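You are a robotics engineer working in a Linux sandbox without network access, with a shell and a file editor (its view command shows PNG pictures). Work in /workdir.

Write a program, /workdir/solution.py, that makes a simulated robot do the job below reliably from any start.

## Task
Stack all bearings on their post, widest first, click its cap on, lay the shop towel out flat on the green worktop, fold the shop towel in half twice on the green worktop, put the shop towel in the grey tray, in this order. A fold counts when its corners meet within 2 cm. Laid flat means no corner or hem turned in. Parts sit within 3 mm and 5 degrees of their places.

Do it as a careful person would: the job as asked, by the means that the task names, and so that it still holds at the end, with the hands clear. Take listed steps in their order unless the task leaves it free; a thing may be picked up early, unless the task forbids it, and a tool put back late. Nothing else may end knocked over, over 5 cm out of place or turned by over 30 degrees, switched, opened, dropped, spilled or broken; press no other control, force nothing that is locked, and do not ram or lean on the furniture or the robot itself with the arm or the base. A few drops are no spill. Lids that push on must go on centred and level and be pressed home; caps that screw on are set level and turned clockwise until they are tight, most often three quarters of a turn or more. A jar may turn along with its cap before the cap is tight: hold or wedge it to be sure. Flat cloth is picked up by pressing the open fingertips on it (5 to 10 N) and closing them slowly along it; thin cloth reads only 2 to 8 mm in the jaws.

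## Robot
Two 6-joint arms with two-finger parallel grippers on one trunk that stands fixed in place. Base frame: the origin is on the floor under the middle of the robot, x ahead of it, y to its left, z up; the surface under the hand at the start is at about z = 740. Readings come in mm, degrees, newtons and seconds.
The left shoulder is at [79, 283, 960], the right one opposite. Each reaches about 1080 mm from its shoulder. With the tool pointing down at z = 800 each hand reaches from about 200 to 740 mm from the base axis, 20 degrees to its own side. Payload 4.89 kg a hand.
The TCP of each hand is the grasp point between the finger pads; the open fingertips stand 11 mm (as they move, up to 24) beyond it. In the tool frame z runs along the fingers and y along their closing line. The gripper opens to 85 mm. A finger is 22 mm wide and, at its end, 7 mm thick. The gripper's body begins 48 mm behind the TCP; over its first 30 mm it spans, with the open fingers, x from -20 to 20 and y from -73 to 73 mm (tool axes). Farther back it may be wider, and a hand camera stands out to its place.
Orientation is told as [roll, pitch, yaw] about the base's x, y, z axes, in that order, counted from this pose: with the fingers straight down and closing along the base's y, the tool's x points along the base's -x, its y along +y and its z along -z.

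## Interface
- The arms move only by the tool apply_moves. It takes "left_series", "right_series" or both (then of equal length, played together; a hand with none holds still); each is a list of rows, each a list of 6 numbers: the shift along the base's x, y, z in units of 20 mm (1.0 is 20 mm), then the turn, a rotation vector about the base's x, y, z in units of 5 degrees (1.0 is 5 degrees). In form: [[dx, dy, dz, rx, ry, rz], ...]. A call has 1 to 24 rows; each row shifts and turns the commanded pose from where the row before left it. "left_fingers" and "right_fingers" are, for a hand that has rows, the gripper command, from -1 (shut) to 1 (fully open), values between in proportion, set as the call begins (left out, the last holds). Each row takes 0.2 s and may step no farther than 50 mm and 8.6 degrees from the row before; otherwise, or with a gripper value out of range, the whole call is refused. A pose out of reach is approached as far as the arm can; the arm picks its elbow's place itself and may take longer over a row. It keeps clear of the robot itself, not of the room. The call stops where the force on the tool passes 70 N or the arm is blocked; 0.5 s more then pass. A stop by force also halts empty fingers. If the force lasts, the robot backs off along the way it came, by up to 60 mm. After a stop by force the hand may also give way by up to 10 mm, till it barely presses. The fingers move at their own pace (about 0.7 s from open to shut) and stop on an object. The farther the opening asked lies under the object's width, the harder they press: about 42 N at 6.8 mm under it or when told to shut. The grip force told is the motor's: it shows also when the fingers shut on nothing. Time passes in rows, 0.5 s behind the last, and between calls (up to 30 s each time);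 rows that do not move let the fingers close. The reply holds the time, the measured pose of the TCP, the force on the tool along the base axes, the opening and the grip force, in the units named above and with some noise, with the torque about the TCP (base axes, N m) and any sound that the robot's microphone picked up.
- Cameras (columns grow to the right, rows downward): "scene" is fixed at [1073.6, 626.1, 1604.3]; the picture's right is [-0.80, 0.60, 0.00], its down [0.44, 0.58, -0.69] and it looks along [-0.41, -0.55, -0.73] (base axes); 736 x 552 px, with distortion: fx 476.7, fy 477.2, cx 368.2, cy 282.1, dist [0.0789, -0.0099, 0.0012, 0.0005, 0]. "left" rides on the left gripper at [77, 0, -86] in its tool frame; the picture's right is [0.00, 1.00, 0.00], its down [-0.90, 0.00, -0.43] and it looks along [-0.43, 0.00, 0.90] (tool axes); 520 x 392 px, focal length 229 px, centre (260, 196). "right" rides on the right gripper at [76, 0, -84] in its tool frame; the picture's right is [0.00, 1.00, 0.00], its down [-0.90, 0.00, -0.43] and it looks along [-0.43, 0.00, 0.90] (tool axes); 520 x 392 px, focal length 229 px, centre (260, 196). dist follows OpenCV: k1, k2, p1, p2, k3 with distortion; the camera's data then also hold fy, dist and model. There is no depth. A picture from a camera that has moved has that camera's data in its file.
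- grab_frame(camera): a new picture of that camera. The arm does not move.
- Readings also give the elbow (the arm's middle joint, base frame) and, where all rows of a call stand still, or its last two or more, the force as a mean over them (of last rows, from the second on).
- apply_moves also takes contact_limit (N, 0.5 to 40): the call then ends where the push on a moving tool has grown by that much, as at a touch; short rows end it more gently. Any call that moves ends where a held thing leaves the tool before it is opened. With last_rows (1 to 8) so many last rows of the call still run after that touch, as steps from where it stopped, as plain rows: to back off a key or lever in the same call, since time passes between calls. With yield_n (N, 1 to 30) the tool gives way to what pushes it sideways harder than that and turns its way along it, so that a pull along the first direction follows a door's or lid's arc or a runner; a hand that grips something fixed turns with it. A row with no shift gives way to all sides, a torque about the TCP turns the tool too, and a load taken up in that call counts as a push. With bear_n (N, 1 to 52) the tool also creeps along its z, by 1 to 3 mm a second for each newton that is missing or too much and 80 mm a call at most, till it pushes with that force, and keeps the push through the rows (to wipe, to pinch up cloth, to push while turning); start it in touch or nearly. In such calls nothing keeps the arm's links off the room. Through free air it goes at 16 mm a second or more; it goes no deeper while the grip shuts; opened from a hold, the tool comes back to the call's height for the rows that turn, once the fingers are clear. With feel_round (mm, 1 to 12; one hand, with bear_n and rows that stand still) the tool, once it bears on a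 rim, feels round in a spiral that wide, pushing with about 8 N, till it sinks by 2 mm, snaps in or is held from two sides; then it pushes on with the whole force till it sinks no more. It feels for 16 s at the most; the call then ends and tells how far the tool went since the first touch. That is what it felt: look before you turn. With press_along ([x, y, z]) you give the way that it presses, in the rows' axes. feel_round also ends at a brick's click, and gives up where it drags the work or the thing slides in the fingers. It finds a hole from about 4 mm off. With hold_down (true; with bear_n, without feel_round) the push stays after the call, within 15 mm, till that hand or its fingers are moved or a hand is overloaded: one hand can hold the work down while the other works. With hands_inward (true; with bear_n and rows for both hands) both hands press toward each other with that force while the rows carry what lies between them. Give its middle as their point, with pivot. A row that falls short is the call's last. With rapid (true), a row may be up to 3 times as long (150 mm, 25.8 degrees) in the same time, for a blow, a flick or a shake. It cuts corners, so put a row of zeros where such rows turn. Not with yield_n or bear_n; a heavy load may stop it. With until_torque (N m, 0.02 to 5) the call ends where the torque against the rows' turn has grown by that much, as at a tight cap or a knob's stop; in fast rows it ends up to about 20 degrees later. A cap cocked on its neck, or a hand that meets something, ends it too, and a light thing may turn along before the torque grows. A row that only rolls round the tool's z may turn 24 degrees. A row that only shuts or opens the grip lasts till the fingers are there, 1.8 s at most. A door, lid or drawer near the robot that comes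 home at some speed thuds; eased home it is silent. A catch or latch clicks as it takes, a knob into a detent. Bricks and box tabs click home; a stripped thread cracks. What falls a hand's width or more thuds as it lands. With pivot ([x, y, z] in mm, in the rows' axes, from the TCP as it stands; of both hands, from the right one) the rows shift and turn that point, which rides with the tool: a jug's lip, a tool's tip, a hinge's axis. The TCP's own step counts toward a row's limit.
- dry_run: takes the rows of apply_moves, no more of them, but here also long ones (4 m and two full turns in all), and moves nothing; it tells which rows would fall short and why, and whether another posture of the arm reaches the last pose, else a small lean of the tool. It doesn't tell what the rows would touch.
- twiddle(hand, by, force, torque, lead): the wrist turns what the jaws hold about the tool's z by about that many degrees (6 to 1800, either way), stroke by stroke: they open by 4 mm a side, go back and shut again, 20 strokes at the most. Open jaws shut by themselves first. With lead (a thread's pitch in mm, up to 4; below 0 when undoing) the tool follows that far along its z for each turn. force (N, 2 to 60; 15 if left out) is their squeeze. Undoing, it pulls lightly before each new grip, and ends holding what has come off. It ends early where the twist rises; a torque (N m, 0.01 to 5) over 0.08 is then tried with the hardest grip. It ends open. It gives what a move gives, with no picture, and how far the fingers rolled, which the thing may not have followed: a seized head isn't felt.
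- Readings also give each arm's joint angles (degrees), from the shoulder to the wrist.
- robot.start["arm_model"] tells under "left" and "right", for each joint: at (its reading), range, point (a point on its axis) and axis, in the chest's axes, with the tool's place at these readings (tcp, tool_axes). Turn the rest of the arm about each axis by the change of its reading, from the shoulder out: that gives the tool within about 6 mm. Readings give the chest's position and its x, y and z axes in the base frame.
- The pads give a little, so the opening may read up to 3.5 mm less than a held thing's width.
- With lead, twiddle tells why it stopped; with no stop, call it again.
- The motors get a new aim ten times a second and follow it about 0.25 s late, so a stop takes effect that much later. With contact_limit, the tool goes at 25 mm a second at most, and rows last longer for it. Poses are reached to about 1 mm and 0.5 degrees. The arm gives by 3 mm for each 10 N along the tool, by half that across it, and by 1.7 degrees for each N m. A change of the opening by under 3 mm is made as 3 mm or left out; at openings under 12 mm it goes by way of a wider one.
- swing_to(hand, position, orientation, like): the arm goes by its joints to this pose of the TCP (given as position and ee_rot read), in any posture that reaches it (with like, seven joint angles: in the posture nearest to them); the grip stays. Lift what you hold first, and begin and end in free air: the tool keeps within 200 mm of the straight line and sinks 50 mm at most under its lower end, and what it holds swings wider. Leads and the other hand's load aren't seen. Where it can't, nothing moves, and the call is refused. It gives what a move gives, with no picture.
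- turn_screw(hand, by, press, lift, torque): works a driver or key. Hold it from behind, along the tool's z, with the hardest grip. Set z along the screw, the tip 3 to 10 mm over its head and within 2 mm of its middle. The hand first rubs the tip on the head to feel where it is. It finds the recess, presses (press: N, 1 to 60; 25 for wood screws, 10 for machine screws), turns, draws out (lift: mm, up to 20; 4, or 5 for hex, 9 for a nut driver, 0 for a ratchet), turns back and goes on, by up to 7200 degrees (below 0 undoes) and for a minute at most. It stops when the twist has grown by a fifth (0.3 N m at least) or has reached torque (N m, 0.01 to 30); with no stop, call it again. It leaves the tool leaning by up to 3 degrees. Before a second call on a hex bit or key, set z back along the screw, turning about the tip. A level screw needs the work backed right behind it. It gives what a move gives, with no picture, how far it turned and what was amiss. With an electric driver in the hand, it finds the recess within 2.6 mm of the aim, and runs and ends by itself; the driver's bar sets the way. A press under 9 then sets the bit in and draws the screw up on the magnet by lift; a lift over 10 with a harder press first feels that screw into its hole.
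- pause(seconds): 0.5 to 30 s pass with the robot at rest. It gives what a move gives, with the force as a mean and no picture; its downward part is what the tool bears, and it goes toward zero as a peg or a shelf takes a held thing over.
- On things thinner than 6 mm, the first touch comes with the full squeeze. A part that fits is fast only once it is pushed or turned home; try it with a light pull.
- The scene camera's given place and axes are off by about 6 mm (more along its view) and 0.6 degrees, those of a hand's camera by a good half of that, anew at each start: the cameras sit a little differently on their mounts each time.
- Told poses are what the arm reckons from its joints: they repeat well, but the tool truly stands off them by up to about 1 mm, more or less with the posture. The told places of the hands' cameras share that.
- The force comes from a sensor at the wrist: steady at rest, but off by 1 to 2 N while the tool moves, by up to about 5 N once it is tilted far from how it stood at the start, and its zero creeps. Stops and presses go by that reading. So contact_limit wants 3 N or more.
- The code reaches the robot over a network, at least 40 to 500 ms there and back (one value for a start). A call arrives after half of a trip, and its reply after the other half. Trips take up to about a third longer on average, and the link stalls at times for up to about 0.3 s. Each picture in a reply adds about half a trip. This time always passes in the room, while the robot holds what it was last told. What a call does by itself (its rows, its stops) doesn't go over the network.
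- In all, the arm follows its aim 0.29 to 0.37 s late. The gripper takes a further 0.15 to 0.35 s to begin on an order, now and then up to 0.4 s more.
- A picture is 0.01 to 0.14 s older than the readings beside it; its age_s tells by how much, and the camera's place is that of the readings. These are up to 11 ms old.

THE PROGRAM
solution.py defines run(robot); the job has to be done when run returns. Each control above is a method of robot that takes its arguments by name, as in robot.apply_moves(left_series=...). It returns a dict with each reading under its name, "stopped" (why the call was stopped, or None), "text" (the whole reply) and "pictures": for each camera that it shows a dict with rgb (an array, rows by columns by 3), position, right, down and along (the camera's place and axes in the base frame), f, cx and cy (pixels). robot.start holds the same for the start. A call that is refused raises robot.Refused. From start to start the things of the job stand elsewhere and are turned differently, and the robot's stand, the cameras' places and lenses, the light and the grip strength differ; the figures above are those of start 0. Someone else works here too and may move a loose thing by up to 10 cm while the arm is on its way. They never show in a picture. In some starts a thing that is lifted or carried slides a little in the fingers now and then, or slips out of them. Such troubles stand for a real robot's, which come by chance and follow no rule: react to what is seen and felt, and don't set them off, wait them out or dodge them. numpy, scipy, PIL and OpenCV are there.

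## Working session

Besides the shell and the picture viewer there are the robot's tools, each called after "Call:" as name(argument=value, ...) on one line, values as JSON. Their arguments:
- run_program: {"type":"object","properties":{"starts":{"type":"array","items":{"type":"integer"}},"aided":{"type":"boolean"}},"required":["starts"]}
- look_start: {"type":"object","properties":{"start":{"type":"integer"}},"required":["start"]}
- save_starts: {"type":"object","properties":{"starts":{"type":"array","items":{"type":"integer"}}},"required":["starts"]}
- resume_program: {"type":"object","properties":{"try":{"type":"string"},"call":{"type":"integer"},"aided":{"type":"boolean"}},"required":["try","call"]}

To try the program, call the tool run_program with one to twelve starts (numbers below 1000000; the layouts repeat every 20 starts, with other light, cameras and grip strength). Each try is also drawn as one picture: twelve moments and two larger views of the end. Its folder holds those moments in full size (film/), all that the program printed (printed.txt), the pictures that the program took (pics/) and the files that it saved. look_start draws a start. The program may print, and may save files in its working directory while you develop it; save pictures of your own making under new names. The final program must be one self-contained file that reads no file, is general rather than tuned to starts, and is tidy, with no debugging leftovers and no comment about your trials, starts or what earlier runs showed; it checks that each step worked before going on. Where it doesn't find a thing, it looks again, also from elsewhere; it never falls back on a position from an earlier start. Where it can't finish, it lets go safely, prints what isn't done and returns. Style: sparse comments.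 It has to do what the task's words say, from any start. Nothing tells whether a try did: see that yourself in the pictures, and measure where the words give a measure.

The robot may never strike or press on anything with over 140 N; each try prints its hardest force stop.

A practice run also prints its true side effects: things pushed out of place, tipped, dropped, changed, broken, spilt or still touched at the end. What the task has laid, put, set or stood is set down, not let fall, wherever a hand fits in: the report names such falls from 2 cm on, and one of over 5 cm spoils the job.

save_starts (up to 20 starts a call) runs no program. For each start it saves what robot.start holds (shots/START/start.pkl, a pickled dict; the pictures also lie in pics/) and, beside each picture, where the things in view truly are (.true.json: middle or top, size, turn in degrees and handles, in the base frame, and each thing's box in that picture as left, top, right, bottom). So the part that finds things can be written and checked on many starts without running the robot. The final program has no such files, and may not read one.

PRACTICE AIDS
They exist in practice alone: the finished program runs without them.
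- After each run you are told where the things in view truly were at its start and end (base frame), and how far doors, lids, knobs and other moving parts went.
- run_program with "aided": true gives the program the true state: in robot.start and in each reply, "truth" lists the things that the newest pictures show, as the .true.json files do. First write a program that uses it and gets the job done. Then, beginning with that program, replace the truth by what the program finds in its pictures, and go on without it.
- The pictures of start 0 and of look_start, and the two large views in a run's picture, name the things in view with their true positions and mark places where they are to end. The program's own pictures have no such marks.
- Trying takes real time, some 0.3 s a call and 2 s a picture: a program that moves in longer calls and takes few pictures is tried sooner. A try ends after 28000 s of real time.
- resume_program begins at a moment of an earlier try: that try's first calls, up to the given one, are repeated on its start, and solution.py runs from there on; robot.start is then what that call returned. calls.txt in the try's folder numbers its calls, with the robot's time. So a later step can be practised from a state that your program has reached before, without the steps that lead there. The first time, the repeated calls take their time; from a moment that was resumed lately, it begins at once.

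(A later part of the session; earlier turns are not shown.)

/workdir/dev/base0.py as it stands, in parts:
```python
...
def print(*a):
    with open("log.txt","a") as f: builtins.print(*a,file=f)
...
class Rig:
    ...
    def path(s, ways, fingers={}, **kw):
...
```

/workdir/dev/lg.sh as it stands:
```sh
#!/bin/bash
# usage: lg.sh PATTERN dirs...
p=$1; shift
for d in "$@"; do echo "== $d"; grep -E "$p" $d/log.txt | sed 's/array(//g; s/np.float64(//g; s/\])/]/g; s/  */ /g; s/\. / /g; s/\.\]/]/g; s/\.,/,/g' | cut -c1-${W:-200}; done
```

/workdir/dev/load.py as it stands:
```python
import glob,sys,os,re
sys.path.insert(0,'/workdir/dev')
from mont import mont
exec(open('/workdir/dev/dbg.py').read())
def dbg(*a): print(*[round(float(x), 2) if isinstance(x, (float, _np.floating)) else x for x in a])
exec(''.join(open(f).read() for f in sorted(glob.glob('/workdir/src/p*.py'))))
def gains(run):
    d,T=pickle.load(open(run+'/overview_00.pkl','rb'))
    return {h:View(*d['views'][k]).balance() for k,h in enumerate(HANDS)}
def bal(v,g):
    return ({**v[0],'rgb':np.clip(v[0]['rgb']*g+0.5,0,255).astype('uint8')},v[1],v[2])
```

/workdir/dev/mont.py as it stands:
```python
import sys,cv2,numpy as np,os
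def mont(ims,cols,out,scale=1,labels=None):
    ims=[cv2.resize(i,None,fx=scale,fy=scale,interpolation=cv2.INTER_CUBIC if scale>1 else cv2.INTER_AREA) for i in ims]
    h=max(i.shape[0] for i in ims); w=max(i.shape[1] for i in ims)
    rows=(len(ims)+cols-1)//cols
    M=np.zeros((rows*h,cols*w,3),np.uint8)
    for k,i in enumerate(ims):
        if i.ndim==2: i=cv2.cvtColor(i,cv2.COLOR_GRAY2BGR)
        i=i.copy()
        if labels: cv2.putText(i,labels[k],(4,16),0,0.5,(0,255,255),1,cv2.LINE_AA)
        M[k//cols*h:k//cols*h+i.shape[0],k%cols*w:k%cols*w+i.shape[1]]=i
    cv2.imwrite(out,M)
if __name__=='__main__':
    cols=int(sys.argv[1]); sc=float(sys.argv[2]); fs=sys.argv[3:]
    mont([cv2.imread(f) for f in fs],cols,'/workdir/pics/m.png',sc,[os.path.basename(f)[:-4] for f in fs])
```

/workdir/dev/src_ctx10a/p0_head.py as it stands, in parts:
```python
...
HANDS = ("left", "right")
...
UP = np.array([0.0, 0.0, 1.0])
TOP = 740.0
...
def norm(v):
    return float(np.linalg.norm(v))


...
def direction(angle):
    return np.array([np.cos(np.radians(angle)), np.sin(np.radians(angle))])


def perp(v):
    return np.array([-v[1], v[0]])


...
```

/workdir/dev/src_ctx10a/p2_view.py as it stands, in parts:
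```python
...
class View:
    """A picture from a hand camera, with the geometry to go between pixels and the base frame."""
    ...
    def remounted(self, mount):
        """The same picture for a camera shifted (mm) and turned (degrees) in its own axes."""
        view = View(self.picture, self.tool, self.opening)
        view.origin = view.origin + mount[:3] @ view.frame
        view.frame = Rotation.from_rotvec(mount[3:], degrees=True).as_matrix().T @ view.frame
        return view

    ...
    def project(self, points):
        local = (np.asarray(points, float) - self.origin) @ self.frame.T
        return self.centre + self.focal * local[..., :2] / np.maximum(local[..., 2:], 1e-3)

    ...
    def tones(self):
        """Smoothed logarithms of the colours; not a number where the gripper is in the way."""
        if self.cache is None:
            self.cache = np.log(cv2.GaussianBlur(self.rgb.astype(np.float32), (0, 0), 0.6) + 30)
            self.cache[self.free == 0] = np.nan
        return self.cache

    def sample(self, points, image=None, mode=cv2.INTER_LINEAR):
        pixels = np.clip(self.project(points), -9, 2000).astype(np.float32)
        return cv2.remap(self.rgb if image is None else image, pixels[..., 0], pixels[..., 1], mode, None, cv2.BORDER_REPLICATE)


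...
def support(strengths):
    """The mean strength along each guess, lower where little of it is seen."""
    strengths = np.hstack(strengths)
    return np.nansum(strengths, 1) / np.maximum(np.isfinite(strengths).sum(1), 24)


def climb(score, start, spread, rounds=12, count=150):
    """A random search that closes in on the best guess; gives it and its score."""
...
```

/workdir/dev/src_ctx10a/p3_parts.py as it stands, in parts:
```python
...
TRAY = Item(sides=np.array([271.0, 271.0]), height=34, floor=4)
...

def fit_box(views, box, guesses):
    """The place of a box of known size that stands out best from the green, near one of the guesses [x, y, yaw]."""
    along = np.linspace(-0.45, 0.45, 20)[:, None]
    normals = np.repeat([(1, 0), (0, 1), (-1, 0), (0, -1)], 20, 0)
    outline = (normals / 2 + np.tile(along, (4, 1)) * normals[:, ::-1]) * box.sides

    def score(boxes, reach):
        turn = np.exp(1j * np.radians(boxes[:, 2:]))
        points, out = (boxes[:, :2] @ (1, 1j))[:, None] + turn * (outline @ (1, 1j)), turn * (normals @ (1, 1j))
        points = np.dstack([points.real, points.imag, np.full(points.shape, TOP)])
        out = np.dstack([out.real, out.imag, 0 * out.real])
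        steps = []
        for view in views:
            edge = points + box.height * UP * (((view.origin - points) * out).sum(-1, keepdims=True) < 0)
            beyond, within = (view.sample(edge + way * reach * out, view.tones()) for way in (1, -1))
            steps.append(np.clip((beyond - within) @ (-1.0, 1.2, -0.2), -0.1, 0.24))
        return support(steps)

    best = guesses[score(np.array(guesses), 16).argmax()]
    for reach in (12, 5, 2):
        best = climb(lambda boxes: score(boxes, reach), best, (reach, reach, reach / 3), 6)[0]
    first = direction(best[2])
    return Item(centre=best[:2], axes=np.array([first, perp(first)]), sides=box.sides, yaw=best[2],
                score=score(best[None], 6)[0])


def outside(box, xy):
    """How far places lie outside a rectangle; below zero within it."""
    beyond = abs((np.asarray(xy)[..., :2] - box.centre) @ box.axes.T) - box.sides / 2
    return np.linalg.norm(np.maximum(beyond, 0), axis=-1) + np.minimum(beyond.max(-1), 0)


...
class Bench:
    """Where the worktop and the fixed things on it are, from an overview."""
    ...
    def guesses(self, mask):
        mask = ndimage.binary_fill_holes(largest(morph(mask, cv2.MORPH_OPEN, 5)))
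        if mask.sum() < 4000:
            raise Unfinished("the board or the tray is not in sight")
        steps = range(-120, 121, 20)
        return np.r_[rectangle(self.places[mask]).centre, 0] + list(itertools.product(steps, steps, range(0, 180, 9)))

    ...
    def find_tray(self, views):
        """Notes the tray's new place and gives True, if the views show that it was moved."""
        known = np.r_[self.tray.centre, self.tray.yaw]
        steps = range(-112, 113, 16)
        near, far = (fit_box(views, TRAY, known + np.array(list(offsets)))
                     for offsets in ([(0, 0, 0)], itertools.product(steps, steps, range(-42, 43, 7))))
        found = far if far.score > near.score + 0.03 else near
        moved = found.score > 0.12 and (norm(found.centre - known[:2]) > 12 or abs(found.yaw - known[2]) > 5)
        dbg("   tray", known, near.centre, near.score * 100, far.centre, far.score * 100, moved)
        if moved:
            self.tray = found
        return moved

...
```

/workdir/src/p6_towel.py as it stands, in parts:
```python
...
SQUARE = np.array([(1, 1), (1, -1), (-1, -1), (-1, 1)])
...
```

```bash
cd /workdir && cat > dev/t_tray2.py <<'E'
exec(open('/workdir/dev/load.py').read())
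import pickle,time
R='/workdir/runs/030_start15'
d,T=pickle.load(open(R+'/survey_01.pkl','rb'))
print([ (k,v.get('centre'),v.get('turn')) for k,v in T.items() if 'tray' in k])
d0,T0=pickle.load(open(R+'/survey_00.pkl','rb'))
print([ (k,v) for k,v in T0.items() if 'tray' in k])
im=np.hstack([np.asarray(v[0]['rgb']) for v in d['views'][:2]])
cv2.imwrite('/workdir/pics/m.png',im[...,::-1])
E
python dev/t_tray2.py; sed -n 20,62p runs/030_start15/log.txt | cut -c1-200
```

```text
[('grey tray', None, None), ('red scrap tray', [778.0, 580.0, 757.0], None)]
[('grey tray', {'name': 'grey tray', 'top': [523.0, -551.0, 744.0], 'size': [260.0, 260.0], 'yaw': -77.0}), ('red scrap tray', {'name': 'red scrap tray', 'centre': [778.0, 580.0, 757.0], 'size': [130.0, 100.0, 35.0], 'yaw': -90.0, 'tilt': 0, 'foot_top_z': [740.0, 775.0]})]
   taut 296.7 ['left', 'right']
      mv 37.1 7   |l [ 341.   -34.2 1183.6    0.3    0.3  -19.1] F[ 0.6 -0.6 -0.4] o2.3/26 |r [ 341.4 -331.2 1183.9   -0.1    0.    38.4] F[ 0.3  0.4 -0.7] o3.5/26 
      mv 42.7 29   |l [747.7 -33.8 823.9   0.   -0.1 -19.2] F[ 1.3 -0.6 -0.4] o2.3/26 |r [ 747.4 -330.5  823.4   -0.1    0.    38.4] F[-0.6  0.4  0.4] o3.5/26 
      mv 44.5 29   |l [800.9 -33.5 777.7   0.   -0.1 -19.2] F[ 1.5 -0.8  0. ] o2.3/26 |r [ 800.9 -330.5  778.4   -0.2   -0.1   38.4] F[-0.7  0.1  0.4] o3.5/26 
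      mv 45.9 1 {'l': 32, 'r': 32}  |l [800.9 -33.5 777.7   0.   -0.1 -19.2] F[ 1.3 -0.6 -0.2] o32.5/0 |r [ 800.8 -330.6  778.4   -0.1   -0.1   38.8] F[-0.1 -0.3 -0. ] o31.6/0 
      mv 47.3 3   |l [801.7 -34.1 914.8   0.   -0.1 -19.2] F[ 0.1 -0.2 -0.9] o32.5/0 |r [ 801.  -330.5  913.9   -0.2   -0.1   38.8] F[-0.1  0.  -0.4] o31.6/0 
      mv 51.0 10 {'l': 85, 'r': 85}  |l [ 430.3  470.4 1049.4    0.1    0.1    0.1] F[ 0.6  0.  -0.7] o85.3/0 |r [ 555.  -183.3 1089.8    0.     8.1   -0.1] F[ 0.8 -0.5  0.7] o85.3/0 
      mv 53.6 3 {'l': 85, 'r': 85}  |l [ 428.5  469.7 1049.7    0.1    0.1    0.1] F[ 1.4 -0.1 -0.9] o85.3/0 |r [ 759.1 -181.5 1070.8    0.1    5.1   -0.1] F[ 0.3 -0.5 -0.1] o85.3/0 
   tray [ 523.8 -552.5   13.4] [ 528.1 -570.7] 13.25 [ 516.2 -521.6] 13.97 True
   TRUE survey [[437, -32, 741], [474, -417, 741], [821, -314, 741], [805, -22, 741]] 0.92 764.0
survey 1 53.6 0.92 0.94 [393. 395. 347. 365.] [ 7.6  2.3 22.2  2.9] [ 648.3 -211.6] 4.7 8.08
spread [(array([451., -45.]), 0, 1.0), (array([ 489., -404.]), 1, 0.89)] [ 89. -88.] True
      mv 58.2 9 {'l': 44, 'r': 44}  |l [ 451.1  -44.4  914.     0.5   -0.1 -131.3] F[ 0.2 -0.5 -0.5] o44.1/0 |r [ 489.8 -403.8  913.6    0.6   -0.1  -42.8] F[-0.5 -0.1 -0.1] o44.4/0 
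      mv 59.8 4 {'l': 44, 'r': 44}  |l [ 450.8  -45.7  790.2    0.4   -0.1 -131.3] F[ 0.1 -0.6 -0.1] o44.1/0 |r [ 488.5 -405.   795.4   -0.1   -0.3  -42.9] F[-3.7 -2.3 16.2] o46.7/5 
      mv 62.7 4  {'contact_limit': 14} |l [ 450.2  -45.2  767.4    0.9    0.2 -131.3] F[ 0.6 -0.6 -1. ] o44.1/0 |r [ 489.5 -403.5  764.     1.3    0.1  -42.7] F[ 0.9 -0.8  6.4] o51.6/1 
      mv 64.7 6  {'bear_n': 8} |l [ 450.7  -45.5  762.6    1.1    0.2 -131.3] F[0.4 0.8 6.2] o44.7/1 |r [ 489.3 -403.7  763.9    1.4    0.1  -42.8] F[0.8 0.2 7.7] o51.6/0 
      mv 70.9 3 {'l': 0, 'r': 0} {'bear_n': 8} |l [ 451.4  -45.7  765.5    1.3    0.1 -131.3] F[ 1.9 -1.8  7.8] o2.3/6 |r [ 489.6 -403.3  764.5    1.5    0.2  -42.6] F[1.7 0.6 8.3] o45.5/5 
      mv 72.5 2 {'l': 0, 'r': 0}  |l [ 449.4  -44.6  773.2    0.2    0.1 -131.3] F[ 0.8 -0.7 -0.4] o2.3/6 |r [ 489.  -403.6  776.5    0.4    0.   -43. ] F[-0.2  0.5  0.6] o31.6/10 stopped in row 2 (ri
      mv 73.9 3 {'l': 0, 'r': 0}  |l [ 449.4  -44.7  773.2    0.2    0.1 -131.3] F[ 1.  -0.6 -0.7] o2.3/6 |r [ 489.  -403.6  776.5    0.4    0.   -43. ] F[-0.3  0.7  0.6] o31.6/10 
      mv 75.5 1 {'r': 52}  |r [ 490.7 -401.7  788.1    0.3    0.   -43. ] F[1.2 1.  1.9] o54.5/0 
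      mv 77.2 3  {'contact_limit': 14} |r [ 491.2 -403.   767.2    0.8   -0.2  -42.9] F[-1.  -1.9  4.8] o58.3/2 
      mv 79.9 6  {'bear_n': 8} |r [ 491.5 -402.1  763.4    0.7   -0.1  -42.9] F[-0.3 -1.1  4.3] o58.9/0 
      mv 86.1 3 {'r': 0} {'bear_n': 8} |r [ 491.4 -402.5  763.8    1.2   -0.1  -42.3] F[1.8 0.5 8.5] o54.8/8 
      mv 88.0 2 {'r': 0}  |r [ 490.5 -400.8  779.     0.5    0.2  -42.5] F[ 0.1 -1.   3.1] o40.3/7 stopped in row 2 (right hand): the held thing left the tool; the commanded pose is now the measured o
      mv 89.4 3 {'r': 0}  |r [ 490.4 -400.8  779.4    0.5    0.4  -42.5] F[ 0.4 -0.6  3.6] o39.7/11 
      mv 91.0 1 {'r': 60}  |r [ 493.  -399.1  784.7    0.8    0.   -43.1] F[-0.2 -0.7 -0.2] o60.3/0 
      mv 92.6 3  {'contact_limit': 14} |r [ 493.5 -400.3  764.6    0.7    0.   -43. ] F[-0.1  0.2  0.2] o60.3/0 
      mv 94.6 6  {'bear_n': 8} |r [ 493.2 -401.   761.9   -0.1   -0.2  -43.1] F[-1.3  0.8  6.3] o61.5/2 
      mv 96.7 3 {'r': 0} {'bear_n': 8} |r [ 493.6 -400.7  768.2    0.5   -0.2  -42.6] F[-0.2 -0.1  9.4] o4.1/25 stopped in row 3 (right hand): the held thing left the tool; the commanded pose is now t
      mv 97.9 2 {'r': 0}  |r [ 492.7 -399.4  776.9    1.     0.   -42.6] F[-0.4  0.1 -2.7] o4.1/26 
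      mv 102.9 21   |l [ 475.1  -41.5 1183.8   -0.1   -0.1  -42.8] F[ 0.4 -0.4 -0.5] o2.0/4 |r [ 474.9 -341.9 1184.1    0.2    0.1 -131. ] F[-0.3 -0.3 -2.2] o4.3/26 
      mv 105.3 22  {'contact_limit': 3.5} |l [ 474.   -12.2 1183.2   -0.2   -0.1  -42.8] F[ 1.4 -1.5 -0.6] o2.0/4 |r [ 475.6 -371.1 1184.5    0.3    0.6 -130.9] F[-1.2  1.8 -1.8] o4.3/26 stopped in ro
   taut 350.9 ['left', 'right']
      mv 107.5 7   |l [ 341.6  -15.5 1184.5    0.2    0.   -42.3] F[ 0.6 -1.2 -1. ] o2.0/5 |r [ 340.4 -368.3 1183.7   -0.2   -0.3 -131.3] F[ 0.6  0.8 -2. ] o4.3/26 
      mv 114.0 29   |l [746.3 -17.2 824.2   0.2   0.  -42.8] F[ 0.9 -0.6 -0.4] o2.0/4 |r [ 747.6 -366.5  823.3   -0.2   -0.3 -131.3] F[-0.4  0.2 -1.8] o4.3/26 
      mv 115.8 29   |l [800.1 -17.  778.1   0.2   0.1 -42.8] F[ 0.  -0.2 -0.5] o2.0/4 |r [ 801.5 -367.   778.6   -0.2   -0.3 -131.3] F[-0.7  0.1 -2.8] o4.3/25 
      mv 117.4 1 {'l': 32, 'r': 32}  |l [800.  -17.  778.2   0.2   0.  -42.8] F[ 0.2 -0.1 -0.2] o31.9/0 |r [ 801.5 -367.1  778.5   -0.7   -0.5 -131.3] F[-0.5  0.1 -0.9] o32.5/0 
      mv 119.7 3   |l [801.1 -16.2 913.8   0.2   0.  -42.8] F[-0.2 -0.2 -0.9] o31.9/0 |r [ 801.6 -367.1  914.3   -0.6   -0.5 -131.3] F[-0.3 -0.1 -0.2] o32.5/0 
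      mv 122.4 9 {'l': 85, 'r': 85}  |l [ 429.9  469.  1049.5   -0.3   -0.2    0.2] F[ 0.7 -0.4 -1.1] o85.3/0 |r [ 554.6 -191.2 1090.3    0.4    8.3    0.2] F[ 0.5 -0.3 -0.2] o85.3/0 
      mv 124.2 3 {'l': 85, 'r': 85}  |l [ 430.4  470.6 1049.6   -0.1    0.3    0.2] F[-0.3 -0.1 -0.6] o85.3/0 |r [ 760.1 -191.8 1068.8   -0.2    5.     0.1] F[-0.1  0.4  0. ] o85.3/0 
   tray [ 528.1 -570.7   13.6] [ 758.1 -391.4] 3.64 [ 405.6 -489. ] 3.33 False
   TRUE survey [[832, -2, 748], [825, -358, 759], [453, -392, 744], [463, -12, 761]] 0.96 761.0
survey 2 124.2 0.58 0.58 [289. 385. 394. 409.] [ 0.  14.4  5.   inf] [ 644.  -193.4] 0.53 21.15
```

View /workdir/pics/m.png

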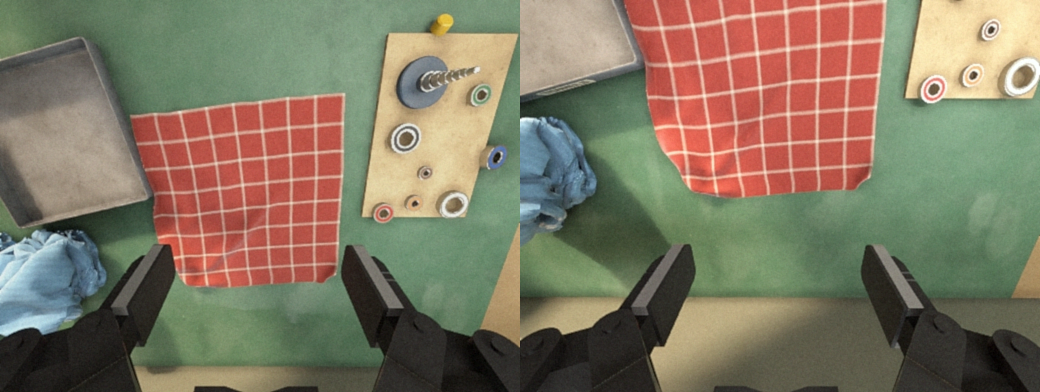

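```bash
cd /workdir && cat > dev/t_moved.py <<'E'
import pickle,glob,numpy as np,os
for R in sorted(glob.glob('/workdir/runs/0[123]*')):
    fs=sorted(glob.glob(R+'/*.pkl'),key=os.path.getmtime)
    fs=[f for f in sorted(glob.glob(R+'/overview_00.pkl'))+sorted(glob.glob(R+'/survey_*.pkl'))]
    if len(fs)<3: continue
    P=[]
    for f in fs:
        try: d,T=pickle.load(open(f,'rb'))
        except Exception as e: continue
        if 'grey tray' in T: P.append(T['grey tray']['top'][:2]+[T['grey tray']['yaw']])
    if not P: continue
    P=np.array(P); D=np.linalg.norm(P[:,:2]-P[0,:2],axis=1)
    print(R[14:],len(P),'' if D.max()<3 else (int(np.argmax(D>3)),(P[np.argmax(D>3)]-P[0]).tolist()),end=' ; ')
E
python dev/t_moved.py; ls runs/030_start15 | head -40; cat runs/030_start15/printed.txt | head
```

```text
calls.txt
cloth_00.jpg
cloth_01.jpg
cloth_02.jpg
cloth_03.jpg
cloth_04.jpg
cloth_05.jpg
cloth_06.jpg
cloth_07.jpg
cloth_08.jpg
cloth_09.jpg
cloth_10.jpg
film
film.png
log.txt
overview_00.pkl
pics
printed.txt
solution.py
survey_00.pkl
survey_01.pkl
survey_02.pkl
survey_03.pkl
survey_04.pkl
survey_05.pkl
survey_06.pkl
survey_07.pkl
survey_08.pkl
survey_09.pkl
survey_10.pklTraceback (most recent call last):
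  File "/workdir/dev/t_moved.py", line 10, in <module>
    if 'grey tray' in T: P.append(T['grey tray']['top'][:2]+[T['grey tray']['yaw']])
                                  ~~~~~~~~~~~~~~^^^^^^^
KeyError: 'top'
```

```bash
cd /workdir && sed -i "s/if 'grey tray' in T: P.append/if 'top' in T.get('grey tray',{}): P.append/" dev/t_moved.py && python dev/t_moved.py; python - <<'E'
import pickle
for k in range(4):
    d,T=pickle.load(open('/workdir/runs/030_start15/survey_0%d.pkl'%k,'rb')); print(T['grey tray'])
E
```

```text
011_start0 4  ; 011_start12 9  ; 011_start16 4  ; 011_start18 10  ; 011_start3 6  ; 011_start9 8  ; 012_start9 4  ; 013_start0 7  ; 013_start12 7  ; 013_start16 7  ; 013_start18 7  ; 013_start3 6  ; 013_start9 7  ; 021_start0 11  ; 021_start12 14  ; 021_start15 17  ; 021_start16 10  ; 021_start18 13  ; 021_start3 7  ; 021_start7 7  ; 021_start8 7  ; 022_start9 2  ; 023_start9 2  ; 025_start9 1  ; 027_start16 4  ; 028_start23 11  ; 028_start25 6  ; 028_start28 6  ; 028_start29 8  ; 028_start30 6  ; 028_start31 7  ; 028_start32 10  ; 028_start35 6  ; 028_start38 9  ; 028_start39 12  ; 029_start0 10  ; 029_start1 15  ; 029_start10 8  ; 029_start12 14  ; 029_start15 7 (5, [19.0, 26.0, -1.0]) ; 029_start16 12  ; 029_start19 7  ; 029_start3 14  ; 029_start4 13  ; 029_start5 12  ; 029_start8 10  ; 029_start9 11  ; 030_start0 7 (2, [1.0, -4.0, 1.0]) ; 030_start1 12  ; 030_start12 12  ; 030_start15 2  ; 030_start16 12  ; 030_start17 12  ; 030_start2 10  ; 030_start3 5  ; 030_start4 9  ; 030_start5 12  ; 030_start8 9  ; 030_start9 18  ; {'name': 'grey tray', 'top': [523.0, -551.0, 744.0], 'size': [260.0, 260.0], 'yaw': -77.0}
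{'name': 'grey tray', 'top': [523.0, -551.0, 744.0], 'size': [260.0, 260.0], 'yaw': -77.0}
{'name': 'grey tray', 'centre': [674.0, -310.0, 759.0], 'size': [270.0, 270.0, 35.0], 'yaw': 139.0, 'tilt': 0, 'foot_top_z': [741.0, 777.0]}
{'name': 'grey tray', 'centre': [704.0, -322.0, 757.0], 'size': [270.0, 270.0, 35.0], 'yaw': 143.0, 'tilt': 0, 'foot_top_z': [740.0, 775.0]}
```

```bash
cd /workdir && cat > dev/t_tray2.py <<'E'
exec(open('/workdir/dev/load.py').read())
import pickle,time
R='/workdir/runs/030_start15'
d,T=pickle.load(open(R+'/survey_01.pkl','rb'))
v=View(*d['views'][0]).remounted(d['mount']['right'])
im=cv2.resize(v.rgb,None,fx=2,fy=2)
for c,col in (((523,-551),(255,255,0)),((516,-521.6),(255,0,255))):
    ax=np.array([direction(13.4),direction(103.4)])
    P=np.c_[np.array(c)+135*SQUARE@ax,np.full(4,774)]
    cv2.polylines(im,[(2*v.project(P)).astype(np.int32)],True,col,1)
cv2.imwrite('/workdir/pics/m.png',im[...,::-1])
E
python dev/t_tray2.py
```

```text
(no output)
```

View /workdir/pics/m.png

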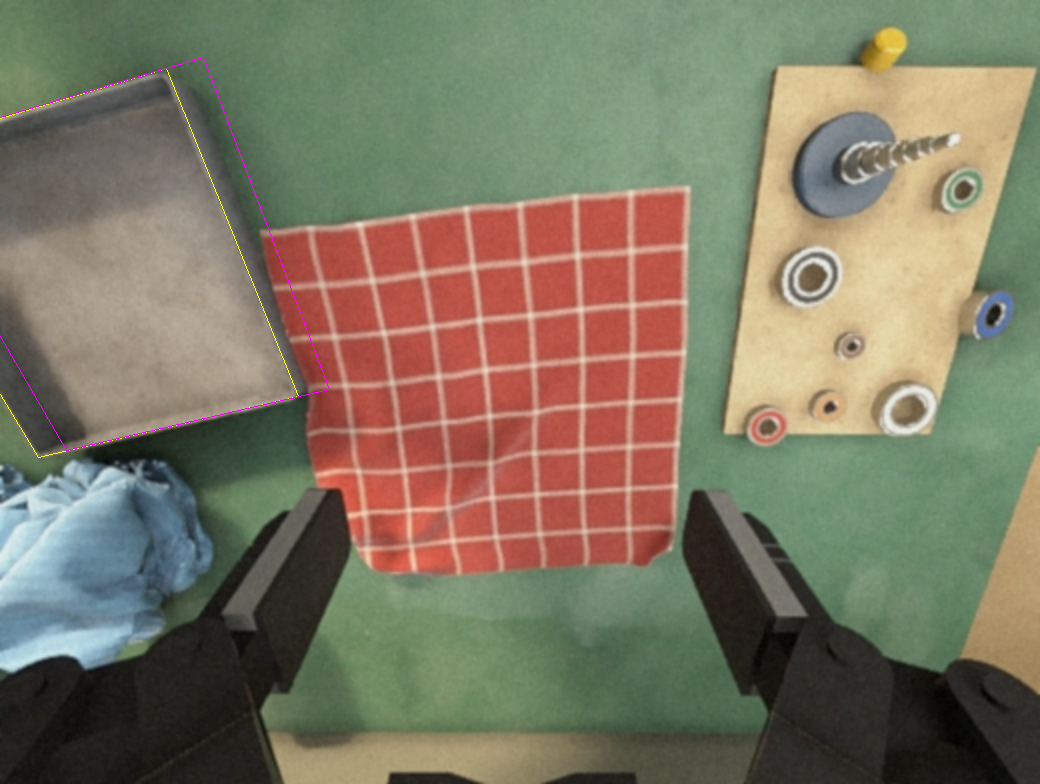

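```bash
cd /workdir; W=230 dev/lg.sh "^slide|^survey|GAPS|^fold" runs/030_start0 runs/030_start5 | tail -32; python dev/mont.py 4 0.55 runs/030_start0/cloth_0[3456].jpg runs/030_start5/cloth_0[6789].jpg
```

```text
GAPS smoothed1 [ 10 26 377 386 387 396] 0.51
slide [ 723.9 -149.7] [ 723.9 -164.7] [625 -53.7] -92.11 8.19
survey 6 275.1 0.41 0.7 [199 394 190 369] [inf 4.5 0 0.9] [610.8 -78.9] 30.85 -41.07
GAPS slid [ 2 26 360 360 365 365] 0.41
== runs/030_start5
survey 0 15.1 0.28 0.8 [144 257 177 234] [ 1.6 20.5 9 13.1] [ 563.6 -182.7] 5.03 94.58
survey 1 55.2 0.52 0.81 [210 376 205 353] [ 0 0.8 14.2 14.6] [ 656 -168.5] 12.43 79.68
survey 2 98.6 0.39 0.84 [197 345 172 315] [ 1.2 12.2 0 11.4] [ 684.6 -153.9] 18.97 96.24
survey 3 145.5 0.38 0.44 [504 347 647 341] [ inf inf 99.6 98.5] [ 686.5 -102.5] 1.44 86.99
survey 4 184.4 0.8 0.88 [288 395 354 353] [0 2.4 2.8 4.6] [ 644.7 -123.3] 6.34 64.84
survey 5 231.1 0.98 0.97 [394 395 395 396] [ 2.6 2.2 16.5 2.1] [ 629.6 -103.3] -0.16 28.84
survey 6 268.2 0.98 0.98 [393 395 396 395] [2.1 1.7 3.4 1.8] [ 630.1 -103.8] -0.16 29.72
fold 1 near [(-136, 20), (136, 20)]
survey 7 306.8 0.49 0.95 [383 197 407 204] [ 3.7 0 14.8 10.1] [ 714.7 -102.4] -0.4 36.48
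GAPS fold1 [ 14 20 372 383 385 396] 0.51
survey 8 346.5 0.49 0.95 [383 198 407 209] [ 3.9 0 13.4 12.5] [ 714 -102.3] 0.0 36.48
GAPS smoothed1 [ 11 19 377 386 391 400] 0.51
slide [ 714 -102.3] [ 714 -102.3] [625 -15.3] -90.0 6.22
survey 9 366.9 0.47 0.89 [194 400 196 371] [0.9 3.6 3.1 6.7] [630.3 -23.8] 5.38 45.03
GAPS slid [ 11 18 352 354 361 363] 0.48
fold 2 far [(-45, 20), (46, 20)]
survey 10 410.6 0.23 0.92 [193 213 187 181] [ 2.7 30.8 3 5.5] [511.3 -30.4] 13.08 43.11
GAPS fold2 [ 4 6 9 45 47 47] 0.25
survey 11 434.4 0.24 0.89 [209 213 200 186] [ 5.7 28.3 8.8 6.8] [514.5 -23.8] 13.08 36.14
GAPS smoothed2 [ 4 6 9 31 33 34] 0.25
GAPS pinched [ 7 10 12 13 23 25] 0.24
GAPS leg [ 7 10 13 13 23 25] 0.24
GAPS leg [ 7 10 11 14 23 25] 0.24
GAPS leg [ 7 10 11 14 23 25] 0.2
GAPS leg [ 6 10 11 13 23 24] 0.26
survey 12 475.9 0.28 0.92 [217 203 218 209] [30.7 1.5 4.9 1.1] [ 460.6 -522.1] -31.46 -54.78
GAPS tray [ 8 17 21 22 25 33] 0.27
```

View /workdir/pics/m.png

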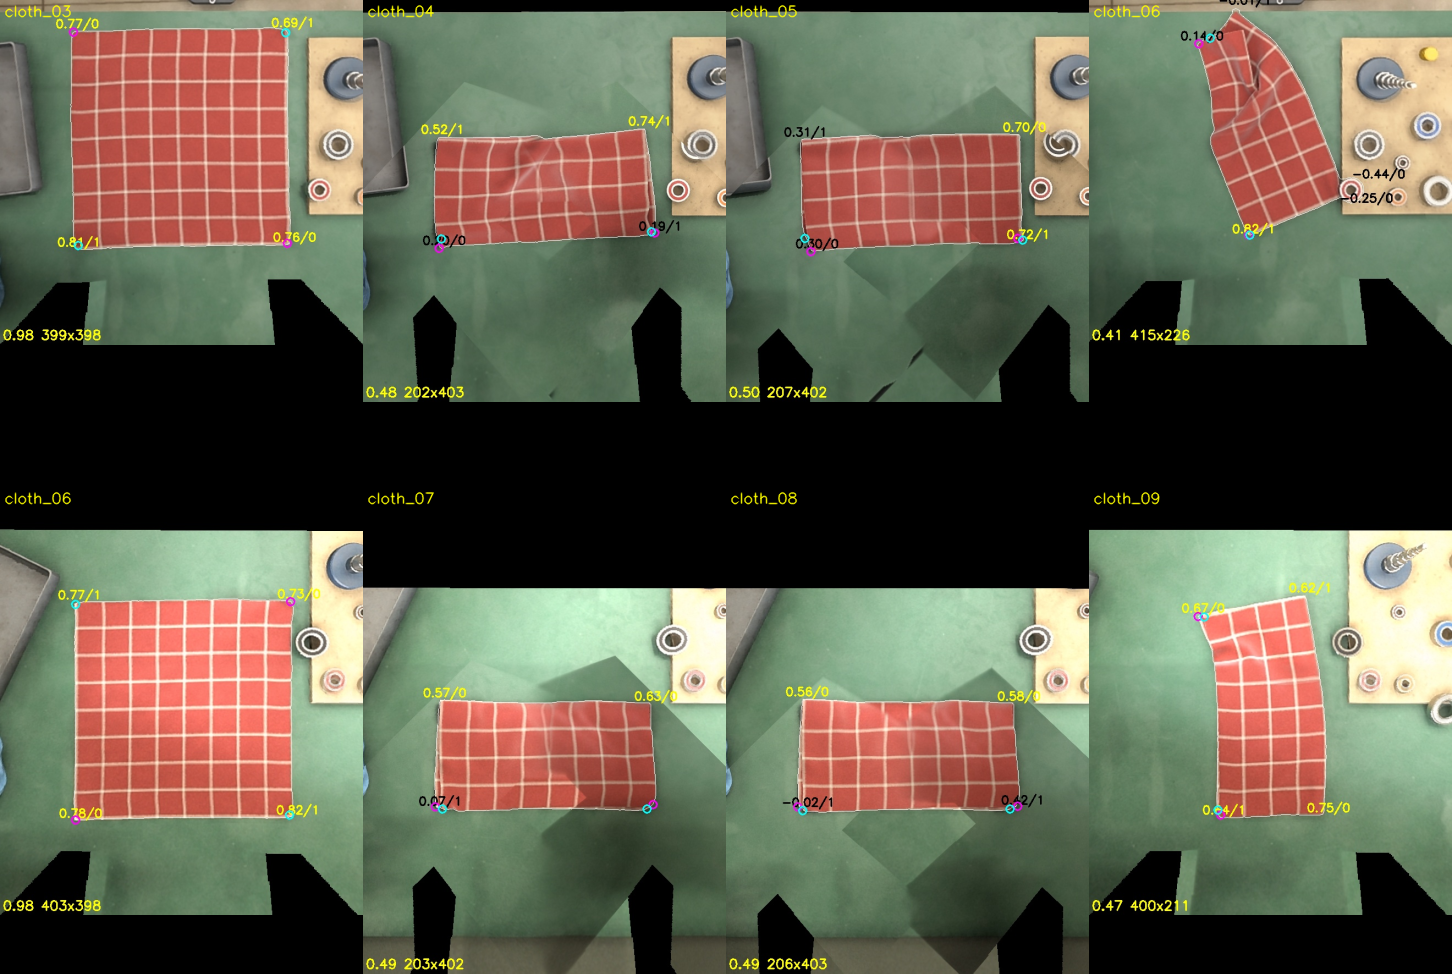

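```bash
cd /workdir && W=200 dev/lg.sh "^   (tips|landed)" runs/030_start{0,4,5,8,9,16,17} | awk '{print}' | cut -c1-170; grep -A14 "^fold 1 near" runs/030_start5/log.txt | grep mv | cut -c1-210
```

```text
== runs/030_start0
 tips [444.7 26.8 749.2] [ 444.7 -340.3 751 ] 1.5 1.5 [ 0.2 -2.1 0.1]
 landed ([804, 44], [775.7, 28.2, 761.9], 1.5) ([ 813.3, -350.1], [ 784.4, -334.8, 761.1], 1.5) [-0.1 -0.8 0.8]
== runs/030_start4
 tips [455.1 69.9 750.8] [ 452.1 -293.5 750.9] 2.1 2.4 [ 0.3 -10.4 -0.7]
 landed ([818.5, 84.4], [789.9, 67.4, 762.4], 2.1) ([ 820 , -308.3], [ 792.6, -291 , 761.5], 2.4) [-0.8 -3.5 -1 ]
 tips [813 64.7 753.5] [ 808.6 -100 753.3] 2.4 2.4 [ -0.8 -13.5 0.3]
 landed ([443.8, 75.4], [473.2, 59 , 762.7], 2.4) ([ 445.4, -122.5], [ 473 , -103.7, 762.9], 2.4) [ 0.2 -8.1 0.8]
== runs/030_start5
 tips [441.3 75.7 750.2] [ 446.4 -282 749.7] 2.1 2.5 [-0.1 -9.8 -0.9]
 landed ([812.2, 92.7], [784.4, 71.4, 761.2], 2.1) ([ 812.9, -302.6], [ 784.5, -280.8, 760.8], 2.5) [-0.4 -4.9 0.3]
 tips [805.1 67.2 749.2] [813.4 -98.2 748.5] 6.1 3.2 [-0.3 -9.8 -0.5]
 landed ([431.8, 50.2], [462.7, 39.5, 762.9], 2.9) ([ 468.5, -139.8], [ 491.6, -116.4, 762.7], 3.2) [ 0.8 -8.4 -0.6]
== runs/030_start8
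 tips [450.9 32.9 750.6] [ 443.2 -336.1 751.1] 2.3 2.3 [ 0 -7.2 0.8]
 landed ([813.6, 39.6], [784.9, 25.4, 761.2], 2.1) ([ 821.8, -353.5], [ 793.7, -338.4, 761.4], 2.3) [ 0.2 -2.6 0.5]
 tips [808.1 17.1 749.1] [ 807.4 -145.5 749.6] 2.9 3.6 [ 0.4 -21.6 0.3]
 landed ([444.5, 24.7], [473.1, 7.4, 762.6], 2.9) ([ 443.4, -173.4], [ 470.5, -153.9, 762.5], 2.3) [ 0.4 -6.7 1.2]
== runs/030_start9
 tips [449.3 37.8 750.7] [ 443.4 -325.3 750.4] 2.0 2.0 [ 0.1 -4.1 0.3]
 landed ([824.4, 42.5], [795.4, 27.8, 761.9], 2.0) ([ 814.2, -348.5], [ 786.2, -332.2, 760.7], 2.0) [ 0.8 -1.4 0.9]
 tips [808.9 14.4 748.7] [ 809.7 -146.9 749.4] 2.9 2.9 [ 0.6 -19.8 0.1]
 landed ([438 , 30.3], [466.1, 10.3, 762.9], 2.3) ([ 444.4, -169.5], [ 470.6, -147.4, 763 ], 2.3) [ 1.3 -5.2 0.9]
== runs/030_start16
 tips [449.4 125.1 750 ] [ 440.8 -237.5 751.1] 2.1 2.9 [ -0.6 -11.9 -0.4]
 landed ([817.7, 131.6], [789 , 113.2, 760.9], 2.1) ([ 802.1, -265.6], [ 774.8, -245.5, 761.2], 2.5) [-0.2 -1.7 -0.5]
 tips [812.9 71.5 748.8] [809.5 -85.8 749 ] 2.9 2.9 [ -0.5 -20.1 -0.7]
 landed ([446.5, 96.1], [473.5, 72.5, 762.9], 2.9) ([ 436.5, -105.5], [464.4, -82.4, 762.7], 2.9) [-1 -8.2 0.3]
== runs/030_start17
 tips [821.5 -0 749.5] [ 816.6 -364.1 749.8] 2.0 2.0 [-0.4 -9.8 -0.3]
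 landed ([463.6, 14.2], [490.5, -4.1, 761.8], 2.0) ([ 449.5, -380.8], [ 477.5, -362.9, 761.3], 2.0) [-0.4 -2.9 -0.1]
 tips [808.6 -36.4 749.4] [ 814.1 -197.5 749.9] 2.4 2.4 [ 0.4 -18.1 0 ]
 landed ([446.9, -19 ], [475.1, -38 , 763 ], 2.4) ([ 446.7, -216.6], [ 473.4, -196.3, 763.2], 2.4) [ 0 -4.3 0 ]
      mv 275.4 9 {'l': 44, 'r': 44}  |l [ 444.4   78.5  914.1    0.4    0.1 -135.7] F[-1.1 -0.9 -0.5] o44.8/0 |r [ 448.3 -287.5  913.7   -0.6   -0.1  135.8] F[ 0.   0.1 -0.1] o44.5/0 
      mv 278.6 4 {'l': 44, 'r': 44}  |l [ 442.5   76.6  789.8    0.7    0.  -135.6] F[-0.5 -0.9  0. ] o44.8/0 |r [ 446.6 -283.2  789.    -0.6    0.3  135.9] F[ 0.3  0.2 -0.1] o44.5/0 
      mv 280.2 3  {'contact_limit': 14} |l [ 442.    75.5  766.8    0.7    0.  -135.6] F[-0.8 -0.6  0.3] o44.8/0 |r [ 447.1 -283.6  767.5   -0.6   -0.2  135.9] F[0. 0. 0.] o44.5/0 
      mv 282.2 6  {'bear_n': 8} |l [ 442.6   75.1  762.3    1.1    0.  -135.6] F[-1.2 -1.1  5.5] o45.6/1 |r [ 447.7 -282.9  762.1   -0.9   -0.2  135.9] F[-0.8  1.1  5.5] o45.2/3 
      mv 286.1 3 {'l': 0, 'r': 0} {'bear_n': 8} |l [ 444.    73.   765.3    1.3   -0.5 -135.8] F[ 1.  -9.7  8.4] o2.1/28 |r [ 448.  -281.5  765.5   -1.3    0.   135.9] F[1.2 6.4 8.2] o2.5/28 
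      mv 287.2 2 {'l': 0, 'r': 0}  |l [ 441.2   75.9  774.2    0.4   -0.2 -135.7] F[-0.1 -9.8 -0.9] o2.1/28 |r [ 446.3 -282.4  773.7   -0.7   -0.5  135.8] F[ 0.5  9.  -1.1] o2.5/28 
      mv 293.3 24   |l [731.2  74.5 817.8 -13.3   0.4 -45.7] F[-0.6 -3.1  0. ] o2.1/28 |r [ 734.5 -283.5  818.2   13.3    0.4   45. ] F[-0.1  2.   0.1] o2.5/28 
      mv 295.9 7   |l [790.2  77.2 783.8 -19.9  -0.2 -45.4] F[-0.4 -4.9  0.3] o2.1/28 |r [ 790.3 -286.6  783.3   20.     0.    45. ] F[-0.5  3.4  0.6] o2.5/28 
```

```bash
cd /workdir && cp -r src dev/src_ctx11a && python - <<'E'
import re
def sub(f,a,b,n=1):
    s=open(f).read(); assert s.count(a)>=1,(f,a); open(f,'w').write(s.replace(a,b,n))
# --- tray
f='src/p3_parts.py'
s=open(f).read()
a=s.index('def fit_box('); b=s.index('def outside(')
s=s[:a]+'''def box_support(views, box, guesses, reach=6):
    """How well a box stands out from the green for guesses [x, y, yaw]; where the towel adjoins, it does not count."""
    along = np.linspace(-0.45, 0.45, 20)[:, None]
    normals = np.repeat([(1, 0), (0, 1), (-1, 0), (0, -1)], 20, 0)
    outline = (normals / 2 + np.tile(along, (4, 1)) * normals[:, ::-1]) * box.sides
    turn = np.exp(1j * np.radians(guesses[:, 2:]))
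    points, out = (guesses[:, :2] @ (1, 1j))[:, None] + turn * (outline @ (1, 1j)), turn * (normals @ (1, 1j))
    points = np.dstack([points.real, points.imag, np.full(points.shape, TOP)])
    out = np.dstack([out.real, out.imag, 0 * out.real])
    steps = []
    for view in views:
        edge = points + box.height * UP * (((view.origin - points) * out).sum(-1, keepdims=True) < 0)
        beyond, within = (view.sample(edge + way * reach * out, view.tones()) for way in (1, -1))
        step = np.clip((beyond - within) @ (-1.0, 1.2, -0.2), -0.1, 0.24)
        red = [tones[..., 0] - tones[..., 1] > 0.25 for tones in (beyond, within)]
        steps.append(np.where(red[0], np.nan, step * ~red[1]))
    return support(steps)


def fit_box(views, box, guesses):
    """The place of a box of known size, near the best of the guesses."""
    best = guesses[box_support(views, box, guesses, 16).argmax()]
    for reach in (12, 5, 2):
        best = climb(lambda boxes: box_support(views, box, boxes, reach), best, (reach, reach, reach / 3), 6)[0]
    first = direction(best[2])
    return Item(centre=best[:2], axes=np.array([first, perp(first)]), sides=box.sides, yaw=best[2],
                score=box_support(views, box, best[None])[0])


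'''+s[b:]
a=s.index('        found = far if far.score'); b=s.index('        if moved:')
s=s[:a]+'''        found = max(near, far, key=lambda fit: fit.score)
        moved = found.score > max(0.12, box_support(views, TRAY, known[None])[0] + 0.05)
        dbg("   tray", known, box_support(views, TRAY, known[None])[0] * 100, near.centre, near.score * 100, far.centre, far.score * 100, moved)
'''+s[b:]
open(f,'w').write(s)
E
cat > dev/t_tray3.py <<'E'
exec(open('/workdir/dev/load.py').read())
import pickle,time
LOG=[]
def dbg(*a): LOG.append(a)
for R in sys.argv[1:]:
    G=gains(R)
    d,T=pickle.load(open(R+'/overview_00.pkl','rb'))
    b=Bench([View(*v).remounted(d['mount'][HANDS[k%2]]) for k,v in enumerate(d['views'])])
    t0=b.tray; print(R[-7:],'err',t0.centre-T['grey tray']['top'][:2],round(t0.score,2),'board',round(b.board.score,2),end=' : ')
    for f in sorted(glob.glob(R+'/survey_*.pkl'))[1::2]+sorted(glob.glob(R+'/draw_*.pkl'))[::2]:
        d,T=pickle.load(open(f,'rb'))
        hs=HANDS if 'draw' in f else ['right']*9
        vs=[View(*v).remounted(d['mount'][h]) for v,h in zip(d['views'] if 'draw' in f else d['views'][-2:],hs)]
        b.tray=t0; m=b.find_tray(vs); a=LOG[-1]; print('%d/%d%s'%(a[2],max(a[4],a[6]),'!' if m else ''),end=' ')
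        b.tray=Item(**{**vars(t0),'centre':t0.centre+(40,-30),'yaw':t0.yaw+5}); m=b.find_tray(vs); print('(%d)'%norm(b.tray.centre-t0.centre),end=' ')
    print()
E
timeout 500 python dev/t_tray3.py runs/030_start{15,17,2,12,5,9}
```

```text
Traceback (most recent call last):
  File "/workdir/dev/t_tray3.py", line 9, in <module>
    t0=b.tray; print(R[-7:],'err',t0.centre-T['grey tray']['top'][:2],round(t0.score,2),'board',round(b.board.score,2),end=' : ')
                                            ~~~~~~~~~~~~~~^^^^^^^
KeyError: 'top'
```

```bash
cd /workdir && sed -i "s/t0.centre-T\['grey tray'\]\['top'\]\[:2\]/t0.centre-T['grey tray'].get('top',T['grey tray'].get('centre'))[:2]/" dev/t_tray3.py && timeout 550 python dev/t_tray3.py runs/030_start{15,17,2,12,5,9}
```

```text
start15 err [ 0.8 -1.5] 0.2 board 0.22 : 18/18 (0) 0/4 (291) -1/19! (291) -1/20! (50) -1/5 (50) 
start17 err [ 2.3 -0.5] 0.2 board 0.23 : 20/20 (0) 20/20 (0) 20/19 (1) 19/19 (0) 20/20 (1) 19/20 (1) 8/9 (50) 13/13 (1) 
_start2 err [1.3 1.3] 0.19 board 0.2 : 19/19 (0) 19/20 (1) 19/20 (1) 19/19 (1) 20/20 (1) 9/10 (50) 10/11 (50) 
start12 err [1.6 0.1] 0.19 board 0.21 : 20/20 (1) 19/19 (2) 20/20 (2) 19/19 (1) 18/19 (3) 19/20 (2) 11/11 (50) 12/11 (50) 
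_start5 err [-1.4 -0.3] 0.19 board 0.2 : 20/20 (2) 19/20 (2) 20/20 (2) 18/19 (2) 19/20 (3) 18/19 (2) 8/8 (50) 12/12 (1) 
_start9 err [-0.3 -1.2] 0.18 board 0.23 : 17/16 (3) 18/18 (2) 18/18 (2) 15/15 (2) 18/18 (2) 18/18 (2) 18/18 (1) 17/18 (2) 18/18 (2) 9/9 (50) 12/12 (0) 
```

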